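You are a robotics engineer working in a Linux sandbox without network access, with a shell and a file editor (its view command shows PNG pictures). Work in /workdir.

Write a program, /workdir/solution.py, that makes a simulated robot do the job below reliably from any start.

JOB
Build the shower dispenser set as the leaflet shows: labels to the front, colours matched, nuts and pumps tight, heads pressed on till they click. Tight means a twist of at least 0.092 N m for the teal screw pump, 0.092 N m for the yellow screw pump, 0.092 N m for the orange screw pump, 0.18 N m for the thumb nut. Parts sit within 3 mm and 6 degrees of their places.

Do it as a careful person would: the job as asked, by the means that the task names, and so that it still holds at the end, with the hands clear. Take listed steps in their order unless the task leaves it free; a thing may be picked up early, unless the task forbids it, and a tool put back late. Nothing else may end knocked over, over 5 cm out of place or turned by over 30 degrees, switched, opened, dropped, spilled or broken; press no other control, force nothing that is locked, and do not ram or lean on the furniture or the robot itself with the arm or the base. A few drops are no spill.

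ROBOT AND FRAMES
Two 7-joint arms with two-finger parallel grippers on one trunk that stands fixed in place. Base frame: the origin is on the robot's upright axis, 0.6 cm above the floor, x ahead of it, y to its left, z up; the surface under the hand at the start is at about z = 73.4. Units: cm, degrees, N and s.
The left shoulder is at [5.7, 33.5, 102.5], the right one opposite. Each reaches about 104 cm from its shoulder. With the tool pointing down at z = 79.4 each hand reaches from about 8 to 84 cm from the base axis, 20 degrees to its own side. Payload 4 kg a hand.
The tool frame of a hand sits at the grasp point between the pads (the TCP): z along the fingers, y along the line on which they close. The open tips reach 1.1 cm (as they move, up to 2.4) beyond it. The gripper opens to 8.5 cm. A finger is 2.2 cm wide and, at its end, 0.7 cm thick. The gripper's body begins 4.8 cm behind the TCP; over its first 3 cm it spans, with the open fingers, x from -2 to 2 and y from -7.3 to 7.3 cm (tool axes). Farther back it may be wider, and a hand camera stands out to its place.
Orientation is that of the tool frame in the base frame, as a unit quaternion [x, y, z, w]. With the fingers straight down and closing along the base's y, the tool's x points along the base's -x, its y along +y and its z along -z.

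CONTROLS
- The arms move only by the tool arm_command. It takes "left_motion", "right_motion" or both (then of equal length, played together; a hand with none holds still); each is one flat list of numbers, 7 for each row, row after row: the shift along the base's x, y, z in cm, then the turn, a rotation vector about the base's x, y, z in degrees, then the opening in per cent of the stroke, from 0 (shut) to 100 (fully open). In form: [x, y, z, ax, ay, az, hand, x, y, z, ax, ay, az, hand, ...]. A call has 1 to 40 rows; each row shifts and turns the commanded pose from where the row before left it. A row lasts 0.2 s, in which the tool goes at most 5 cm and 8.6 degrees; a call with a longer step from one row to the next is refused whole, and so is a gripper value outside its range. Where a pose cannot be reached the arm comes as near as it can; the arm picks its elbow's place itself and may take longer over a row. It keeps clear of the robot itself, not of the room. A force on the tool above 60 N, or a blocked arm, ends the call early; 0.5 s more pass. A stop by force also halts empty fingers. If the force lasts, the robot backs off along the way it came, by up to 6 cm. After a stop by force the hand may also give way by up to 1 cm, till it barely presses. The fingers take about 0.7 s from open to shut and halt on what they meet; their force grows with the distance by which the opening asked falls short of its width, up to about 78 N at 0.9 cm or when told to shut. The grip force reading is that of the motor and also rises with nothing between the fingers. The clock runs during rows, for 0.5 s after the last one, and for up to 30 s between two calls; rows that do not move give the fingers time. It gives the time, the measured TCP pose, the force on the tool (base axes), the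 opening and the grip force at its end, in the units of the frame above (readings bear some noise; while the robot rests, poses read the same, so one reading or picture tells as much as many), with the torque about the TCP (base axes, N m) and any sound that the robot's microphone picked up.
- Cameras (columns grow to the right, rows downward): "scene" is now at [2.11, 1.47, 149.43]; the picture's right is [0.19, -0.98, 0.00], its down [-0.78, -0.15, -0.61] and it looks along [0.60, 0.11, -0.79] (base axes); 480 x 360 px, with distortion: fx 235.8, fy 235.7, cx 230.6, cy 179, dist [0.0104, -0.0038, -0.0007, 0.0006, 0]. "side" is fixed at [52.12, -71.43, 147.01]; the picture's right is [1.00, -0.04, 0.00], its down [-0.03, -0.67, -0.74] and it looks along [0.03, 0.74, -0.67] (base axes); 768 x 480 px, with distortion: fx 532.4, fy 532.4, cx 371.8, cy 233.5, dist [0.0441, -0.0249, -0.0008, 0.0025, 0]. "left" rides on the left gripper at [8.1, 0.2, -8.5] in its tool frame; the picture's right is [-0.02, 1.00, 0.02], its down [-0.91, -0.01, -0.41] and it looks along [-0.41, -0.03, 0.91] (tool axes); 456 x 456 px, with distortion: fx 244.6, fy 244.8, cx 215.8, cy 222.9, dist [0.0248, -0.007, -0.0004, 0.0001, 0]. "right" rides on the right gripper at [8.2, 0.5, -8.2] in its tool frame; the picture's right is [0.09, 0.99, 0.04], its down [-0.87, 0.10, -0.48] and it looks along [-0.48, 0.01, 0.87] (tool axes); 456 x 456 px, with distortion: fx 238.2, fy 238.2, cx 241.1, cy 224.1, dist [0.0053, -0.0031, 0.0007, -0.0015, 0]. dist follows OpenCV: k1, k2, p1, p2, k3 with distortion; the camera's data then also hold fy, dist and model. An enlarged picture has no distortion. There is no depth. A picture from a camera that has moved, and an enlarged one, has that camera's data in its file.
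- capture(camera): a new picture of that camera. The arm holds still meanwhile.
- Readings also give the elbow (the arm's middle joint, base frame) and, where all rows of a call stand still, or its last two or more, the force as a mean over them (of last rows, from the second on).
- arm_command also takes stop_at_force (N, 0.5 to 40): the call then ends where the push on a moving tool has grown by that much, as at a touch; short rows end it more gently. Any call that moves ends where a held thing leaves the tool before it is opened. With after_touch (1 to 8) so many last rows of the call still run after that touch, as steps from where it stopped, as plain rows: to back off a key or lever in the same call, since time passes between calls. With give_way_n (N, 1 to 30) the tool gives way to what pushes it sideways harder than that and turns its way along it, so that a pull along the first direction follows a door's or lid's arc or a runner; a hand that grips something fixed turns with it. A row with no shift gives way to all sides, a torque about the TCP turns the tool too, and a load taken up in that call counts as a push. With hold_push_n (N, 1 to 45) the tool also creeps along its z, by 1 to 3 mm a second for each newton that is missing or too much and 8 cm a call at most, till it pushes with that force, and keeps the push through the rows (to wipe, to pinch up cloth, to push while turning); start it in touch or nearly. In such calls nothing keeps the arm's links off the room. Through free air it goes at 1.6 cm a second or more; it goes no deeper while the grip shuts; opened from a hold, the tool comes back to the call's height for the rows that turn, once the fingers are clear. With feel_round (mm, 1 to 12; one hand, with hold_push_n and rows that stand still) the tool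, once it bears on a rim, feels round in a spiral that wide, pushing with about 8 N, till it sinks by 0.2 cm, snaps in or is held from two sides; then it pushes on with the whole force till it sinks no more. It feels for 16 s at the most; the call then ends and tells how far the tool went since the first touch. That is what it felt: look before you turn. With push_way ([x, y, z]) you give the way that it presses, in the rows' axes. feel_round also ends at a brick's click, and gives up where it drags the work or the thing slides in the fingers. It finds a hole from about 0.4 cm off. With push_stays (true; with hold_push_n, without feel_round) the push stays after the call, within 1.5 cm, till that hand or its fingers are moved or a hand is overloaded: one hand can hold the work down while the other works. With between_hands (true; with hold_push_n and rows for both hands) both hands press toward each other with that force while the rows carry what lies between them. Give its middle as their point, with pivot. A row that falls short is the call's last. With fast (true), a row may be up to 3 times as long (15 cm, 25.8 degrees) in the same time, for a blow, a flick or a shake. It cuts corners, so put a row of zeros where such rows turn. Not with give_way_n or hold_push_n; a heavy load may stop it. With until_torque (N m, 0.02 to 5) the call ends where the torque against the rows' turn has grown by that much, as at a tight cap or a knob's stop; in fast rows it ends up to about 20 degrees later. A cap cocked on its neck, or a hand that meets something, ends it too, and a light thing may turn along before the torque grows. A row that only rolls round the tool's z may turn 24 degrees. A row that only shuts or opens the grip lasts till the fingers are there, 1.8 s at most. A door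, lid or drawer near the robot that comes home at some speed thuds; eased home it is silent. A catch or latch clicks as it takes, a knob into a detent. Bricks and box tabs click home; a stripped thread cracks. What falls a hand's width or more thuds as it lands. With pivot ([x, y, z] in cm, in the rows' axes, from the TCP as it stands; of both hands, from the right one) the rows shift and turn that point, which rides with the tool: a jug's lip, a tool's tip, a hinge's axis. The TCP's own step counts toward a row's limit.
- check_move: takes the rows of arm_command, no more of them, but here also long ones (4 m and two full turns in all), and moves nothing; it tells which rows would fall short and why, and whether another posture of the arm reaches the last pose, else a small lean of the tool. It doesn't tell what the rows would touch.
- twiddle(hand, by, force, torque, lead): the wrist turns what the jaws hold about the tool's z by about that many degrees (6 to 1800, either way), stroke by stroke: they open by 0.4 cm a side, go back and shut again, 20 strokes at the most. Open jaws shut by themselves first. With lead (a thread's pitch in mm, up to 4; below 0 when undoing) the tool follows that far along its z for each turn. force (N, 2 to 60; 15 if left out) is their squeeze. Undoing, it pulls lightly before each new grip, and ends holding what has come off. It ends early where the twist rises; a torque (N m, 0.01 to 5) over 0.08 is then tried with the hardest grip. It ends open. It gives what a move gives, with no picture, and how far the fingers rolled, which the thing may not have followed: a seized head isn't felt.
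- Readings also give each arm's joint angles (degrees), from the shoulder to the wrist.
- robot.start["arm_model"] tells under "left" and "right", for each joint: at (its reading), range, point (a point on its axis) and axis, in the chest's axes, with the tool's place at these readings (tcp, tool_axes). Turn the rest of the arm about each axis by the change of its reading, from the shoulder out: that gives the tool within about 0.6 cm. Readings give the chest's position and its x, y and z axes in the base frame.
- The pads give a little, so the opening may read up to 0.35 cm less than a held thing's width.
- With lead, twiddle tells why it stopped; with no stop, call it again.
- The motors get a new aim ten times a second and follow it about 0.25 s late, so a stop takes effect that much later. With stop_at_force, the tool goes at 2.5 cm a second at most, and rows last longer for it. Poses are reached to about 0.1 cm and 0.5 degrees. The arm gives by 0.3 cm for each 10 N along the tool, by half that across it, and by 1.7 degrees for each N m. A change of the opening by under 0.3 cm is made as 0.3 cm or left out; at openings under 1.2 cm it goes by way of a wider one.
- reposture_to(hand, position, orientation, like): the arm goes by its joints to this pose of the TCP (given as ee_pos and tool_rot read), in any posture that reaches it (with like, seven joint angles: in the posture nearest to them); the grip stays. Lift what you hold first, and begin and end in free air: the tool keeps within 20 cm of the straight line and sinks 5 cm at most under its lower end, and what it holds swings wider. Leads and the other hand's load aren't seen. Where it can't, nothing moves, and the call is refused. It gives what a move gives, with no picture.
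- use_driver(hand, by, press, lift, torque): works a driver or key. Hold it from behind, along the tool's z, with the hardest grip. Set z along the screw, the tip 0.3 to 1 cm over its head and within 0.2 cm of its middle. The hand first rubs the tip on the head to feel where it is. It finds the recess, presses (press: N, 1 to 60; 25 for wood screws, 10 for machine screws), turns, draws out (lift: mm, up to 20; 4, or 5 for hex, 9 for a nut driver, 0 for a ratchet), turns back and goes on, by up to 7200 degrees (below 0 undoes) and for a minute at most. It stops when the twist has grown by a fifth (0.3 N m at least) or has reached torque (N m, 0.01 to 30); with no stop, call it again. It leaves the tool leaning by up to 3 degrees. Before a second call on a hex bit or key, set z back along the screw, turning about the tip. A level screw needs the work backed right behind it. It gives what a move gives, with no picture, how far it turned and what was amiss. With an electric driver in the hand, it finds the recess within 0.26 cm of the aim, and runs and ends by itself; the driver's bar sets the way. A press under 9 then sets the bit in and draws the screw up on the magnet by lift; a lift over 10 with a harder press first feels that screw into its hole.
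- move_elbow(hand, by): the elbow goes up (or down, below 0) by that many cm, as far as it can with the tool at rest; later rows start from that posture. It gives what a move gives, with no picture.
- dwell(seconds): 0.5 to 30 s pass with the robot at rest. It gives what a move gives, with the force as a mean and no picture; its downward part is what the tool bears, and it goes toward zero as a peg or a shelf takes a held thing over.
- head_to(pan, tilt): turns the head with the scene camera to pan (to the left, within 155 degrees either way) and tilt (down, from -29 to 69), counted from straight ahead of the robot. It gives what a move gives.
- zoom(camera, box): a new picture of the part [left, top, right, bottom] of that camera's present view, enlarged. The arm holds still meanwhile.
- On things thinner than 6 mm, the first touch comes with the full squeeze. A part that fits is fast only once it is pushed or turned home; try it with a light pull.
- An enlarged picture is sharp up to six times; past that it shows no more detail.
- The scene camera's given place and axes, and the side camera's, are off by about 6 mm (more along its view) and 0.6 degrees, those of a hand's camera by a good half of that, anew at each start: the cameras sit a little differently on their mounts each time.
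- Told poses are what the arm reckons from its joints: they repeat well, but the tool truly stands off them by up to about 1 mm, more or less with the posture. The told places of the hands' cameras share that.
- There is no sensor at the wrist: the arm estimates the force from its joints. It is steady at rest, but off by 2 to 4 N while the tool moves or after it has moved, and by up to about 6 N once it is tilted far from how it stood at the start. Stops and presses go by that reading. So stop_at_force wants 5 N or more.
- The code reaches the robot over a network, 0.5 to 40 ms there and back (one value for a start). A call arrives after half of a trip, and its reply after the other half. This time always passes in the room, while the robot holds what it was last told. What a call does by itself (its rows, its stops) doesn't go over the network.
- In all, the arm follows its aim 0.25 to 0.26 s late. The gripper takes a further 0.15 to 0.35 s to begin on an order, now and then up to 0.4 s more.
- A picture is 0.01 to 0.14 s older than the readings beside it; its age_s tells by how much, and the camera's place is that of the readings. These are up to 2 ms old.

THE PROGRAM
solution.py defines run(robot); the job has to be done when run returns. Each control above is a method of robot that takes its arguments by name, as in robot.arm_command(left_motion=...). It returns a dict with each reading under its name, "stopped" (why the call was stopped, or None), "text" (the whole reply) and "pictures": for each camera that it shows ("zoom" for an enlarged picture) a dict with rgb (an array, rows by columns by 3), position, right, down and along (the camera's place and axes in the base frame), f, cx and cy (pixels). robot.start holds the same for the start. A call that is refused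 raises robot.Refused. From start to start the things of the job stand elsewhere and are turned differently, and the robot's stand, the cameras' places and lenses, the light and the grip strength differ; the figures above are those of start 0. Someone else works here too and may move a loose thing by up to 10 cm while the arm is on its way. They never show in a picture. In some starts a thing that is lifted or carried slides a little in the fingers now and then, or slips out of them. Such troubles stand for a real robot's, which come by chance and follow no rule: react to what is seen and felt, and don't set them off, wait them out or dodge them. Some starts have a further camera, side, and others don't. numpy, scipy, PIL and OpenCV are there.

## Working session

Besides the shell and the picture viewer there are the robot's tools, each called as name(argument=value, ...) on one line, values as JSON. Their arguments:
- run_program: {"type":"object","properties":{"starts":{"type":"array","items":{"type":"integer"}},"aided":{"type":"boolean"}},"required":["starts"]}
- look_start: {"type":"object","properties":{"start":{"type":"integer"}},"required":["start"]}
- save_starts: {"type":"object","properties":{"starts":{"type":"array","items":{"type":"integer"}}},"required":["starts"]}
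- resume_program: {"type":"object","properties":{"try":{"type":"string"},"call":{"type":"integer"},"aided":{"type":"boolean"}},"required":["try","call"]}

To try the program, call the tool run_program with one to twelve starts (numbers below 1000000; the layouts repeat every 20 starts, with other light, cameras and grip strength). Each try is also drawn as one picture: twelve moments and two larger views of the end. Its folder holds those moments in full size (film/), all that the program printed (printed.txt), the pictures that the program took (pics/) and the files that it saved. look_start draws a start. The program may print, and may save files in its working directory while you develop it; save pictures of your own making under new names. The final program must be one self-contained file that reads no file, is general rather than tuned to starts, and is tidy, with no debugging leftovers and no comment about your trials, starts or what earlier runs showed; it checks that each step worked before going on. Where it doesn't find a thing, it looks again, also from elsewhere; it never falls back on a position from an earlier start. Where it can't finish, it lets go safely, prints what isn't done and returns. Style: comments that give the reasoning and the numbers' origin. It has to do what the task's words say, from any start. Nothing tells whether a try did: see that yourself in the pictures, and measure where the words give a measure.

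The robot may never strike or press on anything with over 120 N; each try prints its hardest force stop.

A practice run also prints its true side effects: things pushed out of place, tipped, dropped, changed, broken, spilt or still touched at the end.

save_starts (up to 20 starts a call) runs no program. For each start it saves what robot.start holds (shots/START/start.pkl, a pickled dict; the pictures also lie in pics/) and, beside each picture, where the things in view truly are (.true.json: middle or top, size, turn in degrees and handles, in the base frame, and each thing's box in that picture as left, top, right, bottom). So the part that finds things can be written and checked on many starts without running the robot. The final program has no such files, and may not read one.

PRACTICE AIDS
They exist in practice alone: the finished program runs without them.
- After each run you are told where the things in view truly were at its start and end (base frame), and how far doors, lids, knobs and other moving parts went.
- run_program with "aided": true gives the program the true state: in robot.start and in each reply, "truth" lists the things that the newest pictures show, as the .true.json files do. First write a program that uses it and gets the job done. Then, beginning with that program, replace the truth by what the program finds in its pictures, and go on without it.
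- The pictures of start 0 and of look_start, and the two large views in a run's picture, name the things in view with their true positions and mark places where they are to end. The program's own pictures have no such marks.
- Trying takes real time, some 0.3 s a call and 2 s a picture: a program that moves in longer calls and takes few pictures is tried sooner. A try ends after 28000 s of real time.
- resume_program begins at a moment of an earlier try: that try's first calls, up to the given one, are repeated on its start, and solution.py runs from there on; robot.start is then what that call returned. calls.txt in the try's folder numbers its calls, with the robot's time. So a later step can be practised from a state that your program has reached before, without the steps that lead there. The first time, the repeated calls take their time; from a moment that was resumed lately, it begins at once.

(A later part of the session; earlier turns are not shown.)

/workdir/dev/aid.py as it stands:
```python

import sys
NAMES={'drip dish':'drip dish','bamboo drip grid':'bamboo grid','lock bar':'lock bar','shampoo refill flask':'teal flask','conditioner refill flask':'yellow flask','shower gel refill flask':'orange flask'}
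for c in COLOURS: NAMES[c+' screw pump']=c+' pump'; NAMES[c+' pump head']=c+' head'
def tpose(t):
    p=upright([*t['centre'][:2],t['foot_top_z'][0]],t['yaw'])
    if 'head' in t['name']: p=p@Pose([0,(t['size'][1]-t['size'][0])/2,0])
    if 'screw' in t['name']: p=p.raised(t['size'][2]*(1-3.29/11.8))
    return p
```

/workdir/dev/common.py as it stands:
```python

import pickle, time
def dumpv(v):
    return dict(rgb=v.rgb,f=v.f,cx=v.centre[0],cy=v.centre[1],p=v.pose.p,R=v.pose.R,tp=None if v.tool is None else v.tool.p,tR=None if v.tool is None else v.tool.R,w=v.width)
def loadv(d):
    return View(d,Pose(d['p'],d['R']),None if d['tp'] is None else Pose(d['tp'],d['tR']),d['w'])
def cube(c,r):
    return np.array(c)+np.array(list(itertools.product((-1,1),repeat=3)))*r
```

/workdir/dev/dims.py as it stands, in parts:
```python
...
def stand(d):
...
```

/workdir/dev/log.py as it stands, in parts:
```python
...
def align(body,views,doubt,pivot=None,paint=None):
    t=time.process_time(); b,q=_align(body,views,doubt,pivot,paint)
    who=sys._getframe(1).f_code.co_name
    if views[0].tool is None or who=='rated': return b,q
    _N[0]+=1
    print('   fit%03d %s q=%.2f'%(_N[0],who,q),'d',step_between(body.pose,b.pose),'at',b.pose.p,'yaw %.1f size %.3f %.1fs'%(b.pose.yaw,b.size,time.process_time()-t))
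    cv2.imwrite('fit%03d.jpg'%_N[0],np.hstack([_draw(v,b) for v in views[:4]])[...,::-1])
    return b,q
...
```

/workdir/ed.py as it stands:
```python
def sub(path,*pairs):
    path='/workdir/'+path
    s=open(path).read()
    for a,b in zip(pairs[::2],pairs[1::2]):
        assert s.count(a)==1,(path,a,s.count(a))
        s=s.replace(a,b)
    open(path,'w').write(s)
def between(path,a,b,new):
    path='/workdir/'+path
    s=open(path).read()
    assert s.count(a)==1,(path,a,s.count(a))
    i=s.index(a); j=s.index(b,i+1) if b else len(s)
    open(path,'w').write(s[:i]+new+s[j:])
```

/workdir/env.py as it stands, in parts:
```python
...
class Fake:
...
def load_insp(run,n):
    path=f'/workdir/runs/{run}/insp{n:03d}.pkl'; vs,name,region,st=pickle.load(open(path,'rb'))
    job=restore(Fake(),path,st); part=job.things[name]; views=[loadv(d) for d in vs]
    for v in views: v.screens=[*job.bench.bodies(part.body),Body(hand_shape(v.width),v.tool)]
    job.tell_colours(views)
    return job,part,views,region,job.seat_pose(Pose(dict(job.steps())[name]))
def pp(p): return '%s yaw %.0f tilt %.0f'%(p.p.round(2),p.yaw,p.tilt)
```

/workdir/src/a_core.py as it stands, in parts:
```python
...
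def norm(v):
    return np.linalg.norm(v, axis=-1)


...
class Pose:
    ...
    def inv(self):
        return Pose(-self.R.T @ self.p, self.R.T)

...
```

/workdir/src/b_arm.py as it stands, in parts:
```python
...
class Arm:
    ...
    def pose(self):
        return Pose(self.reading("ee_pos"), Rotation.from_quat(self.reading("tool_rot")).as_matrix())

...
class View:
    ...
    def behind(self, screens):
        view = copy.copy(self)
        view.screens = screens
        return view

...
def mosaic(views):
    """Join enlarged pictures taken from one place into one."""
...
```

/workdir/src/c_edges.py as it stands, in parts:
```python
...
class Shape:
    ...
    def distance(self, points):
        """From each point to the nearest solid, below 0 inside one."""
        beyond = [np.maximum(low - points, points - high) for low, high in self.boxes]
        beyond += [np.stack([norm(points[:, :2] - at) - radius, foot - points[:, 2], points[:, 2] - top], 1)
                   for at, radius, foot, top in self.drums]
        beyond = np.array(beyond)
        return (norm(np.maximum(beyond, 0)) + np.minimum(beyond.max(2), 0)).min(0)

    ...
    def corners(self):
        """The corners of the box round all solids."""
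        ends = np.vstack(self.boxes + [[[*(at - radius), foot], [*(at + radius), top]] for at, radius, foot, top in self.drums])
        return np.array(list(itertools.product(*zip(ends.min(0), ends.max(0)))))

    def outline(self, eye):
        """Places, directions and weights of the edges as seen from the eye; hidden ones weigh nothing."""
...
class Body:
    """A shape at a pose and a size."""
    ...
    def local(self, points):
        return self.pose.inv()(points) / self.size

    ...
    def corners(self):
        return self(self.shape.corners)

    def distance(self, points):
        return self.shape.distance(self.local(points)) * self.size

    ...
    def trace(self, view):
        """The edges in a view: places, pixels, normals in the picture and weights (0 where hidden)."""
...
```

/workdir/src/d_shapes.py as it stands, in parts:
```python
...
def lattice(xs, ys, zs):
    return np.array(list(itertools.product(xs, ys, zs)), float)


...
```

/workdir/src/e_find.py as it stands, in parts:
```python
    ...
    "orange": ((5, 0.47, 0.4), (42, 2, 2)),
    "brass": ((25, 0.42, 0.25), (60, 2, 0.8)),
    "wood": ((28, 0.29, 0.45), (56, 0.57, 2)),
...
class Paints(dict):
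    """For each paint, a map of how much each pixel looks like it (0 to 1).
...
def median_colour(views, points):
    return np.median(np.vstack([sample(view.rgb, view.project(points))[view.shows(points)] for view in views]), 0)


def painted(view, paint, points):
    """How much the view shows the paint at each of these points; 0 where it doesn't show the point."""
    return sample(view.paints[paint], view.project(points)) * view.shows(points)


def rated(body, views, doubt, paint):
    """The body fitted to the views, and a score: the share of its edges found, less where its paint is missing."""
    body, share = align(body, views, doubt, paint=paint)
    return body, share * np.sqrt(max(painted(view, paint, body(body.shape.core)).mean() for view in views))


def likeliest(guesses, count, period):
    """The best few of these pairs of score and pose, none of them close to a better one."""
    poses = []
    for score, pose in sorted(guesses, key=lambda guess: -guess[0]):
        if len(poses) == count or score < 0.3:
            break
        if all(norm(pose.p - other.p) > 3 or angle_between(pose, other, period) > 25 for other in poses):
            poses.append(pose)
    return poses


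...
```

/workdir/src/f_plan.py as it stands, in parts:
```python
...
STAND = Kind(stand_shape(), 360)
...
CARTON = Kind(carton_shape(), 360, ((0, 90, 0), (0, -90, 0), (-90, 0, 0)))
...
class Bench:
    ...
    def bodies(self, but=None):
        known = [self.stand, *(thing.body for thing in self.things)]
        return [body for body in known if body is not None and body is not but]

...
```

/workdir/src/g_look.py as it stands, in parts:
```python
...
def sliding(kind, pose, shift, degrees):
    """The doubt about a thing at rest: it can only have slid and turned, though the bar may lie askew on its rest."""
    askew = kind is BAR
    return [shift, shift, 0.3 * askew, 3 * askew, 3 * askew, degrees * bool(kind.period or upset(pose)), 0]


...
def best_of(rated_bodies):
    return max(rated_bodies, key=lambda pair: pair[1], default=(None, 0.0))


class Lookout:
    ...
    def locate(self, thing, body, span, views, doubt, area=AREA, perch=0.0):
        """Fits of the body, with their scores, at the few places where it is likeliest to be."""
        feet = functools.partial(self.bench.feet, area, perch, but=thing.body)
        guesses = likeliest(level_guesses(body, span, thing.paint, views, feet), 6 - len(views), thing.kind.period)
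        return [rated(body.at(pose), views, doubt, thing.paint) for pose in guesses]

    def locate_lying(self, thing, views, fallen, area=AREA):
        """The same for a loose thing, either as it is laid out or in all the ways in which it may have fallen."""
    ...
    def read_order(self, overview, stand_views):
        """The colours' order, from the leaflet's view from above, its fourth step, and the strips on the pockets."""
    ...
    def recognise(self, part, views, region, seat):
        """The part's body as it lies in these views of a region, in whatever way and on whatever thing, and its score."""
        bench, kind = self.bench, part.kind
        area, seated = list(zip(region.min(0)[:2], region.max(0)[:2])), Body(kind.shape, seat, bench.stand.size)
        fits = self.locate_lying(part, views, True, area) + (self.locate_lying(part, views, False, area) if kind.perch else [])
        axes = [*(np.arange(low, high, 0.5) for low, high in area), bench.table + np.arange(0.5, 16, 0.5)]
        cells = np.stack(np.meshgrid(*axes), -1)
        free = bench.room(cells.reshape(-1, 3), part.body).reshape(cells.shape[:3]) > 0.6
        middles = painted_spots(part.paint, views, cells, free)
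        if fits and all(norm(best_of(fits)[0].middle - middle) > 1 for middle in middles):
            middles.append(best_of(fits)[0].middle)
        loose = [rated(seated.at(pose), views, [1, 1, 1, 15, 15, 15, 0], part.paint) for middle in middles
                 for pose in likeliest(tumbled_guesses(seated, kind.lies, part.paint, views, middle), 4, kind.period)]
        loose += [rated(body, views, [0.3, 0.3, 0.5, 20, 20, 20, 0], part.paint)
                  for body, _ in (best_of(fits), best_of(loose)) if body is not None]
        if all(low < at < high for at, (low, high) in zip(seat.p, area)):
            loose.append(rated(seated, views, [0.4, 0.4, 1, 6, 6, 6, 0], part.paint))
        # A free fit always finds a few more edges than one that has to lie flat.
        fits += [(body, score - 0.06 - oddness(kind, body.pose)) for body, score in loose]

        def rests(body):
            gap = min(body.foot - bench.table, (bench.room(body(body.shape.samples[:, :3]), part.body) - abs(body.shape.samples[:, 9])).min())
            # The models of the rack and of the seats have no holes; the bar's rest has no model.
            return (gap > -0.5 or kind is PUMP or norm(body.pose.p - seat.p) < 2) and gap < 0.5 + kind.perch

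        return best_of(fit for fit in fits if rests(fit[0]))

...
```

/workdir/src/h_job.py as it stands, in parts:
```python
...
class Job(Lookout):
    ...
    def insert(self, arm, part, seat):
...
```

View /workdir/pics/m.png

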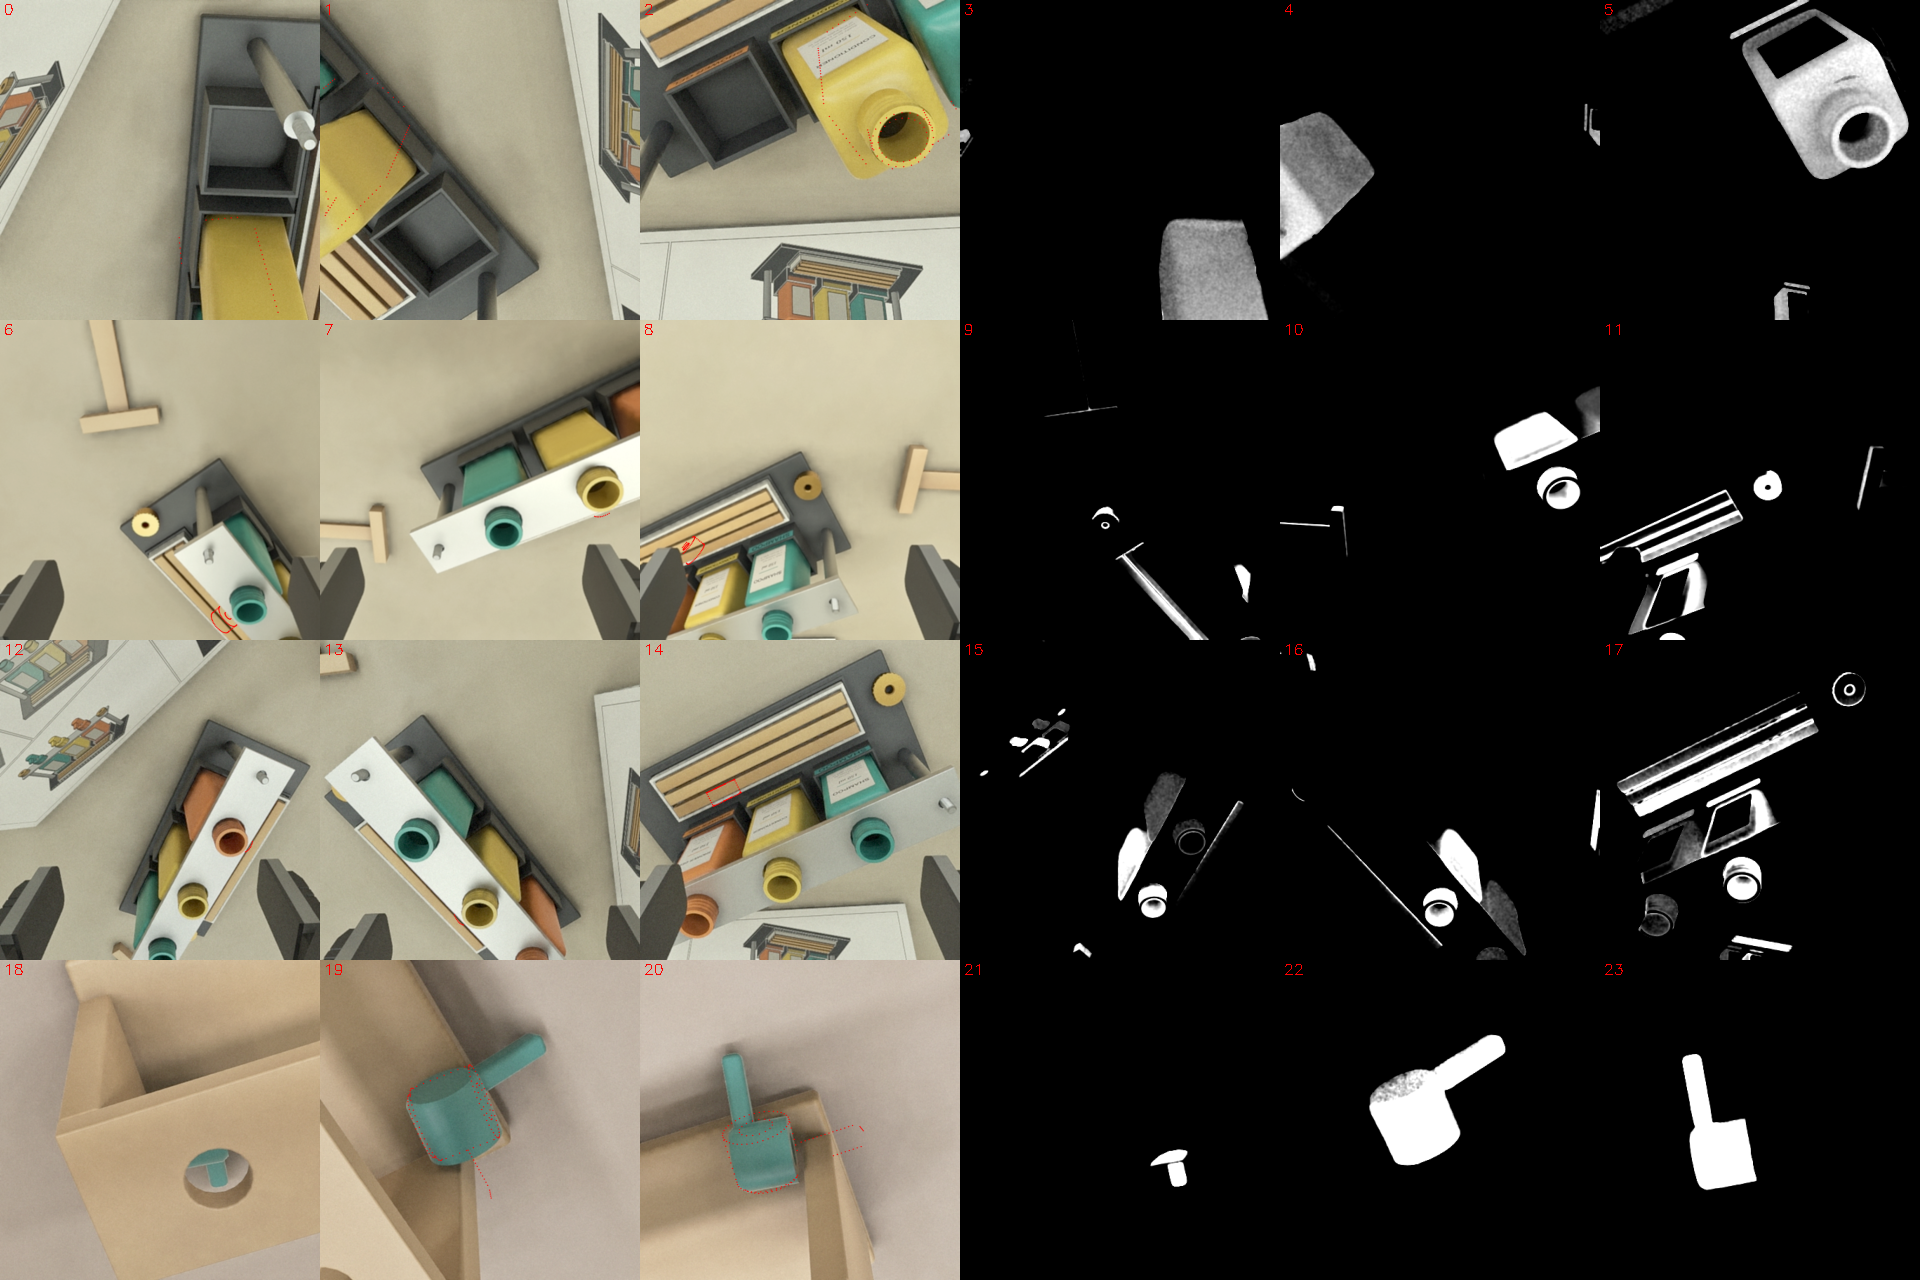

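```bash
cd /workdir && cat > /tmp/e4.py <<'EOF'
import sys; sys.path.insert(0,'/workdir')
from ed import *
sub('src/e_find.py','''"brass": ((25, 0.42, 0.25), (60, 2, 0.8)),''','''"brass": ((25, 0.4, 0.25), (60, 2, 2)),''')
between('src/e_find.py','def rated(','def likeliest(',
'''def rated(body, views, doubt, paint):
    """The body fitted to the views, and a score: the share of its edges found, less if it lacks its paint or is mostly hidden."""
    body, share = align(body, views, doubt, paint=paint)
    seen, whole = np.sum([(body.trace(view)[3], body.shape.outline(body.local(view.pose.p))[2]) for view in views], (0, 2))
    colour = max(painted(view, paint, body(body.shape.core)).mean() for view in views)
    return body, share * np.sqrt(colour) * min(1, 1.6 * seen / max(whole, 1))


''')
sub('src/g_look.py','6 - len(views), thing.kind.period)','5, thing.kind.period)','views, middle), 4, kind.period)]','views, middle), 5, kind.period)]',
'gap > -0.5 or','gap > -0.7 or',
'''        bench, kind = self.bench, part.kind
        area, seated =''','''        bench, kind = self.bench, part.kind
        for thing in bench.things:      # the fingers may have to pass close by these
            if thing is not part and thing.body is not None and thing.body.distance(region.mean(0)[None])[0] < 8:
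                body, score = rated(thing.body, [view.behind([screen for screen in view.screens if screen is not thing.body])
                                                 for view in views], sliding(thing.kind, thing.body.pose, 0.8, 3), thing.paint)
                if score > 0.2:
                    thing.body.pose = body.pose
        area, seated =''')
EOF
python /tmp/e4.py; head -30 t14.py; head -30 t15.py; head -20 t12.py; ls runs | tr '\n' ' '
```

```text
from env import *
ims=[]
for folder,first,held in (('runs/018_start32',11,0),('runs/017_start2',321,1)):
    v=over_from(folder,first)
    shape=STAND.shape
    if held:
        for k,p in ((DISH,(0,DISH_Y,PLATE)),(GRID,(0,DISH_Y,PLATE+.38)),(FLASK,(-PITCH,ROW_Y,PLATE)),(FLASK,(0,ROW_Y,PLATE))): shape=shape.holding(k.shape,np.array(p))
    st=Body(shape,Pose(74*UP),1.02)
    gs=sorted(level_guesses(st,360,'black',v,AREA),key=lambda g:-g[0])
    print([round(float(g[0]),2) for g in gs[:5]])
    res=[]
    for p in likeliest(gs,5):
        b,sh=align(st.at(p),[v],[1.5,1.5,0,0,0,8,.08],paint='black'); print(b.pose.p,b.pose.yaw,sh,painted(v,'black',b(b.shape.core)).mean()); res.append(b)
    ims+= [draw(v,*res[:2]),np.dstack([(v.paints['black']*255).astype(np.uint8)]*3)]
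    true=Body(STAND.shape,upright([61.6,7.6,74.5],-93) if not held else upright([54.3,2.1,74.3],84))
    print(sample(v.paints.hsv,v.project(true(true.shape.core)))[::3])
sheet(ims,'pics/m.png',2,950)
from env import *
exec(open('dev/aid.py').read())
def adjust(stand, sets, armdoubt=0.03, cam=(0.5,0.5)):
    # sets: list of (pad views, stand views); unknown: stand 7, per camera 6(+1), per view 3
    n=len(sets); nv=sum(len(s[1]) for s in sets)
    doubt=np.r_[[1,1,1,0,0,2,0.03],([cam[0]]*3+[cam[1]]*3+[0])*n,[armdoubt]*3*nv]; ch=np.zeros(len(doubt))
    for reach in (5,4,3,2,2,2):
        now=changed(stand,ch[:7],stand.pose.p); R=[];M=[];T=[];W=[];j=7+7*n
        for k,(pads,views) in enumerate(sets):
            c=ch[7+7*k:14+7*k]; fix=Pose(c[:3],turn(c[3:6]))
            for v in pads+views:
                ispad=any(v is p for p in pads)
                w=copy.copy(v); w.pose=v.tool@fix@v.tool.inv()@v.pose
                if not ispad: w.pose=w.pose.moved(ch[j:j+3])
                places,miss,pull,wt,clear=misfits(Body(pads_shape(v.width),v.tool) if ispad else now,w,reach)
                r=np.zeros((len(miss),len(ch)))
                if not ispad: r[:,:7]=effects(places,pull,now.pose.p,now.pose.p); r[:,j:j+3]=-pull; j+=3
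                r[:,7+7*k:14+7*k]=-effects(v.tool.inv()(places),pull@v.tool.R,0,0)
                R.append(r);M.append(miss);T.append(wt*clear);W.append(wt)
        ch,found=robust_step(np.vstack(R),np.concatenate(M),np.concatenate(T),reach,doubt,ch)
    return changed(stand,ch[:7],stand.pose.p),ch[7:7+7*n].reshape(n,7)[:,:6],found.sum()/np.concatenate(W).sum(),ch[7+7*n:].reshape(-1,3)
if __name__=='__main__':
  for f in sorted(glob.glob('runs/018*/cap3.pkl')):
    d=pickle.load(open(f,'rb')); t=d['truth'][0]; size=t['size'][0]/25.14; z=t['foot_top_z'][0]
    st=Body(STAND.shape,Pose(*d['stand'][:2]),d['stand'][2])
    print(f,'true z',z,'size %.4f'%size,'old dz %.2f ds %.4f'%(st.pose.p[2]-z,st.size-size),[ '%.2f'%(a['touch'][0]-tip_reach(a['touch'][1])-PLATE*size-z) for a in d['arms'].values() if a['touch']])
    sets=[]
    for side,a in d['arms'].items():
        vs=[]
        for off,roll,x in a['views']:
from env import *
exec(open('dev/aid.py').read())
import sys
AREA=((20,105),(-55,80))
def draw(v,bodies):
    im=v.rgb.copy(); v=copy.copy(v)
    for b in bodies:
        v.screens=[o for o in bodies if o is not b]
        _,pix,_,w=b.trace(v)
        for p in pix[w>0]: cv2.circle(im,tuple(int(x) for x in np.round(p*16)),12,(255,0,0),-1,cv2.LINE_AA,4)
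    return im
ims=[]
for f in sorted(glob.glob(sys.argv[1])):
    d=pickle.load(open(f,'rb')); V=mosaic([loadv(x) for x in d['over']])
    T=list({(t['name'],tuple(t['centre'])):t for t in d['truth']}.values())
    st=[t for t in T if 'stand' in t['name']][0]; size=st['size'][0]/25.14; z=st['foot_top_z'][0]
    V.paints=Paints(V,lattice(range(45,80,2),range(-25,50,2),[74]))
    t0=time.time()
    b,q=locate([(Body(stand_shape(),Pose([0,0,74]),1.02),360)],'black',V,AREA,[1.5,1.5,0,0,0,8,.08])
    print(f,'stand %.2f'%q,step_between(tpose(st),b.pose)[[0,1,5]],'%.3f'%(b.size/size),'%.1fs'%(time.time()-t0))
002_start0 003_start0 004_start14 006_start0 006_start15 007_start15 008_start0 008_start1 008_start2 008_start3 008_start4 008_start5 008_start6 008_start7 008_start8 008_start9 009_start14 010_start14 011_start14 012_start14 013_start14 014_start14 015_start14 016_start0 016_start14 016_start17 016_start3 017_start1 017_start2 017_start6 017_start8 018_start1 018_start2 018_start23 018_start29 018_start32 018_start35 019_start1 019_start2 019_start32 020_start32 021_start1 021_start2 021_start32 021_start6 022_start6 023_start43 023_start48 
```

```bash
cd /workdir && cat > /tmp/e5.py <<'EOF'
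import sys; sys.path.insert(0,'/workdir')
from ed import *
between('src/g_look.py','\n        loose = [thing for thing in bench.things if thing is not leaflet]','    def read_order(',
'''        self.take_stock(view, [thing for thing in bench.things if thing is not leaflet], first)
        if first:
            feet = [body.corners[:, :2] for body in bench.bodies(self.things["carton"].body) if body is not leaflet.body]
            bench.top = cv2.convexHull(np.vstack(feet).astype(np.float32))
            self.read_order(view.behind(bench.bodies(leaflet.body)), close_views)

    def take_stock(self, view, things, first):
        """Keep the things that the view shows where they were, and search it for the others."""
        for thing in things:
            if thing.body is not None:
                body, score = rated(thing.body, [view.behind(self.bench.bodies(thing.body))],
                                    sliding(thing.kind, thing.body.pose, 0.7, 4), thing.paint)
                thing.body = body if score > 0.4 else None
        for thing in things:
            if thing.body is None:
                views, least = [view.behind(self.bench.bodies())], 0.2 if thing in self.doubtful else 0.3
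                body, score = best_of(self.locate_lying(thing, views, False))
                if not first or score < 0.5 or thing.kind is CARTON:
                    self.doubtful.add(thing)
                    body, score = best_of([(body, score + 0.05), *self.locate_lying(thing, views, True)])
                thing.body = body if score > least else None

''')
EOF
python /tmp/e5.py; ls runs/008_start0 runs/006_start0; cat > t19.py <<'EOF'
from env import *
exec(open('dev/aid.py').read())
for f in sorted(glob.glob('runs/008*/cap*.pkl')):
    d=pickle.load(open(f,'rb')); V=mosaic([loadv(x) for x in d['over']]); s=f.split('start')[1].split('/')[0]
    T=list({(t['name'],tuple(t['centre'])):t for t in d['truth']}.values())
    st=[t for t in T if 'stand' in t['name']][0]; size=st['size'][0]/25.14; z=st['foot_top_z'][0]
    r=Fake(); r.start=pickle.load(open(f'shots/{s}/start.pkl','rb')); job=Job(r); b=job.bench
    b.table=z; b.stand=Body(STAND.shape,tpose(st),size)
    V.paints=Paints(V.rgb, median_colour([V], lattice(range(45, 80, 2), range(-25, 50, 2), [z])))
    seen,_=align(b.stand,[V],[2.5,2.5,1.5,0,0,2,0]); V.pose=b.stand.pose@seen.pose.inv()@V.pose
    sc={}; ll=job.locate_lying
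    def spy(t,v,fallen):
        r=ll(t,v,fallen); sc.setdefault(t.name,[]).append(sorted({round(float(x[1]),2) for x in r if norm(x[0].pose.p-best_of(r)[0].pose.p)>2 or x[1]==best_of(r)[1]})[::-1][:2]); return r
    job.locate_lying=spy; t0=time.process_time()
    job.take_stock(V,b.things[1:],True); out=[]
    for th in b.things[2:]:
        c=[tpose(t) for t in T if NAMES.get(t['name'])==th.name or (t['name']=='thumb nut' and 'nut' in th.name)]
        e=min([norm(p.p-th.body.pose.p) for p in c],default=-1) if th.body else 99
        if e>0.6 or 'nut' in th.name or sc[th.name][0][0]<0.45: out.append('%s e%.1f %s'%(th.name,e,sc[th.name]))
    print(s,'; '.join(out),'%.0fs'%(time.process_time()-t0),flush=True)
EOF
cat > t17.py <<'EOF'
from env import *
for a in sys.argv[1:]:
  run,_,ns=a.partition(':')
  for n in map(int,ns.split(',')) if ns else [int(f[-7:-4]) for f in sorted(glob.glob(f'runs/{run}/insp*.pkl'))]:
    job,part,views,region,seat=load_insp(run,n); t=time.process_time()
    b,q=job.recognise(part,views,region,seat)
    print(run[-2:],n,part.name,'wide' if part.body is None else 'close','%.2f'%q,b and pp(b.pose),'%.0fs'%(time.process_time()-t),flush=True)
EOF
export OMP_NUM_THREADS=1 OPENBLAS_NUM_THREADS=1; (timeout 500 python t19.py > /tmp/a.txt 2>&1 &) ; timeout 570 python t17.py 023_start43:74,132,133,134,135,137,139,142,147,154,155,157,158,175,176,182,184,185,231,239,240,254 021_start6:115,116,126,132 > /tmp/b.txt 2>&1; sleep 5; cat /tmp/a.txt /tmp/b.txt | sed 's/  */ /g'
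```

```text
runs/006_start0:
calls.txt
cap.pkl
film
film.png
pics
printed.txt
solution.py

runs/008_start0:
calls.txt
cap.pkl
film
film.png
pics
printed.txt
solution.py
0 lock bar e31.0 [[0.4, 0.39], [0.4, 0.38]]; first thumb nut e0.1 [[0.69, 0.67]]; second thumb nut e0.1 [[0.67, 0.25]] 15s
1 lock bar e0.8 [[0.62, 0.28]]; first thumb nut e0.2 [[0.66, 0.65]]; second thumb nut e0.2 [[0.65, 0.33]] 18s
2 first thumb nut e0.1 [[0.67, 0.66]]; second thumb nut e0.2 [[0.66, 0.39]] 17s
3 first thumb nut e0.1 [[0.63, 0.62]]; second thumb nut e0.1 [[0.62, 0.34]] 14s
4 first thumb nut e0.1 [[0.7, 0.66]]; second thumb nut e0.3 [[0.66, 0.21]] 14s
5 lock bar e1.2 [[0.37, 0.33], [0.57, 0.38]]; first thumb nut e0.1 [[0.67, 0.27]]; second thumb nut e0.2 [[0.67, 0.27]] 13s
6 lock bar e1.1 [[0.56, 0.23]]; first thumb nut e0.1 [[0.67, 0.64]]; second thumb nut e0.1 [[0.64, 0.24]] 15s
7 first thumb nut e0.3 [[0.65, 0.56]]; second thumb nut e0.3 [[0.56, 0.26]] 16s
8 first thumb nut e0.1 [[0.67, 0.66]]; second thumb nut e0.2 [[0.66, 0.34]] 16s
9 first thumb nut e0.1 [[0.7, 0.66]]; second thumb nut e0.2 [[0.66, 0.3]] 15s
43 239 teal head wide 0.43 [54.9 -4.96 80.3 ] yaw 111 tilt 167 10s
43 240 teal head close 0.18 [54.82 -6.22 78.55] yaw 170 tilt 90 9s
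43 254 yellow head close 0.34 [ 65.54 -17.57 76.77] yaw -106 tilt 127 9s
43 259 yellow head close 0.42 [ 65.17 -17.34 76.8 ] yaw -107 tilt 127 9s
43 283 orange head close 0.39 [ 34.67 -24.38 75.94] yaw 15 tilt 90 8s
43 291 orange head close 0.59 [46.62 15.81 76.63] yaw -49 tilt 180 8s
43 299 orange head close 0.49 [48.3 22.13 75.91] yaw 60 tilt 90 8s
43 74 yellow flask close 0.38 [60.29 -4.42 75.89] yaw -65 tilt 0 9s
43 132 first thumb nut close 0.12 [50.38 4.07 76.94] yaw -78 tilt 90 6s
43 133 first thumb nut wide 0.39 [52.89 -4.68 78.04] yaw -62 tilt 65 9s
43 134 first thumb nut close 0.32 [55.18 -8.47 78.43] yaw -73 tilt 111 8s
43 135 first thumb nut wide 0.48 [ 57.32 -10.16 77.95] yaw 173 tilt 60 9s
43 137 first thumb nut wide 0.28 [49.65 3.3 76.81] yaw -30 tilt 119 9s
43 139 first thumb nut wide 0.29 [53.31 30.52 76.13] yaw -17 tilt 46 7s
43 142 first thumb nut wide 0.21 [ 56.74 -13.96 78.7 ] yaw 117 tilt 90 8s
43 147 first thumb nut wide 0.32 [52.85 34.53 75.78] yaw 127 tilt 57 6s
43 154 first thumb nut close 0.13 [49.62 3.99 77.72] yaw -11 tilt 160 5s
43 155 first thumb nut wide 0.36 [53.21 -5.44 78. ] yaw -62 tilt 65 8s
43 157 first thumb nut wide 0.55 [ 57.49 -10.47 78.03] yaw 173 tilt 60 8s
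43 158 first thumb nut wide 0.28 [49.55 3.56 76.94] yaw 21 tilt 131 8s
43 175 first thumb nut wide 0.28 [53.79 -4.72 77.98] yaw 162 tilt 63 8s
43 176 first thumb nut close 0.13 [55.27 -7.69 78.7 ] yaw 25 tilt 90 8s
43 182 second thumb nut wide 0.65 [ 48.51 -27.32 74.87] yaw -65 tilt 1 9s
43 184 second thumb nut wide 0.68 [ 48.51 -27.33 74.87] yaw -5 tilt 1 9s
43 185 second thumb nut close 0.44 [ 48.53 -27.39 74.92] yaw -121 tilt 1 4s
43 231 orange pump close 0.43 [ 62.84 -10.19 86.41] yaw 115 tilt 0 10s
43 239 teal head wide 0.44 [54.91 -4.96 80.29] yaw 111 tilt 167 12s
43 240 teal head close 0.16 [54.78 -6.22 78.55] yaw 169 tilt 90 12s
43 254 yellow head close 0.34 [ 65.54 -17.57 76.77] yaw -106 tilt 127 11s
t6 115 teal head wide 0.37 [ 59.93 -26.39 75.72] yaw 166 tilt 89 8s
t6 116 teal head close 0.43 [ 59.89 -26.41 75.79] yaw 167 tilt 89 7s
t6 126 teal head close 0.46 [ 59.89 -26.41 75.78] yaw 167 tilt 90 8s
t6 132 teal head close 0.49 [ 59.89 -26.42 75.77] yaw 167 tilt 90 8s
```

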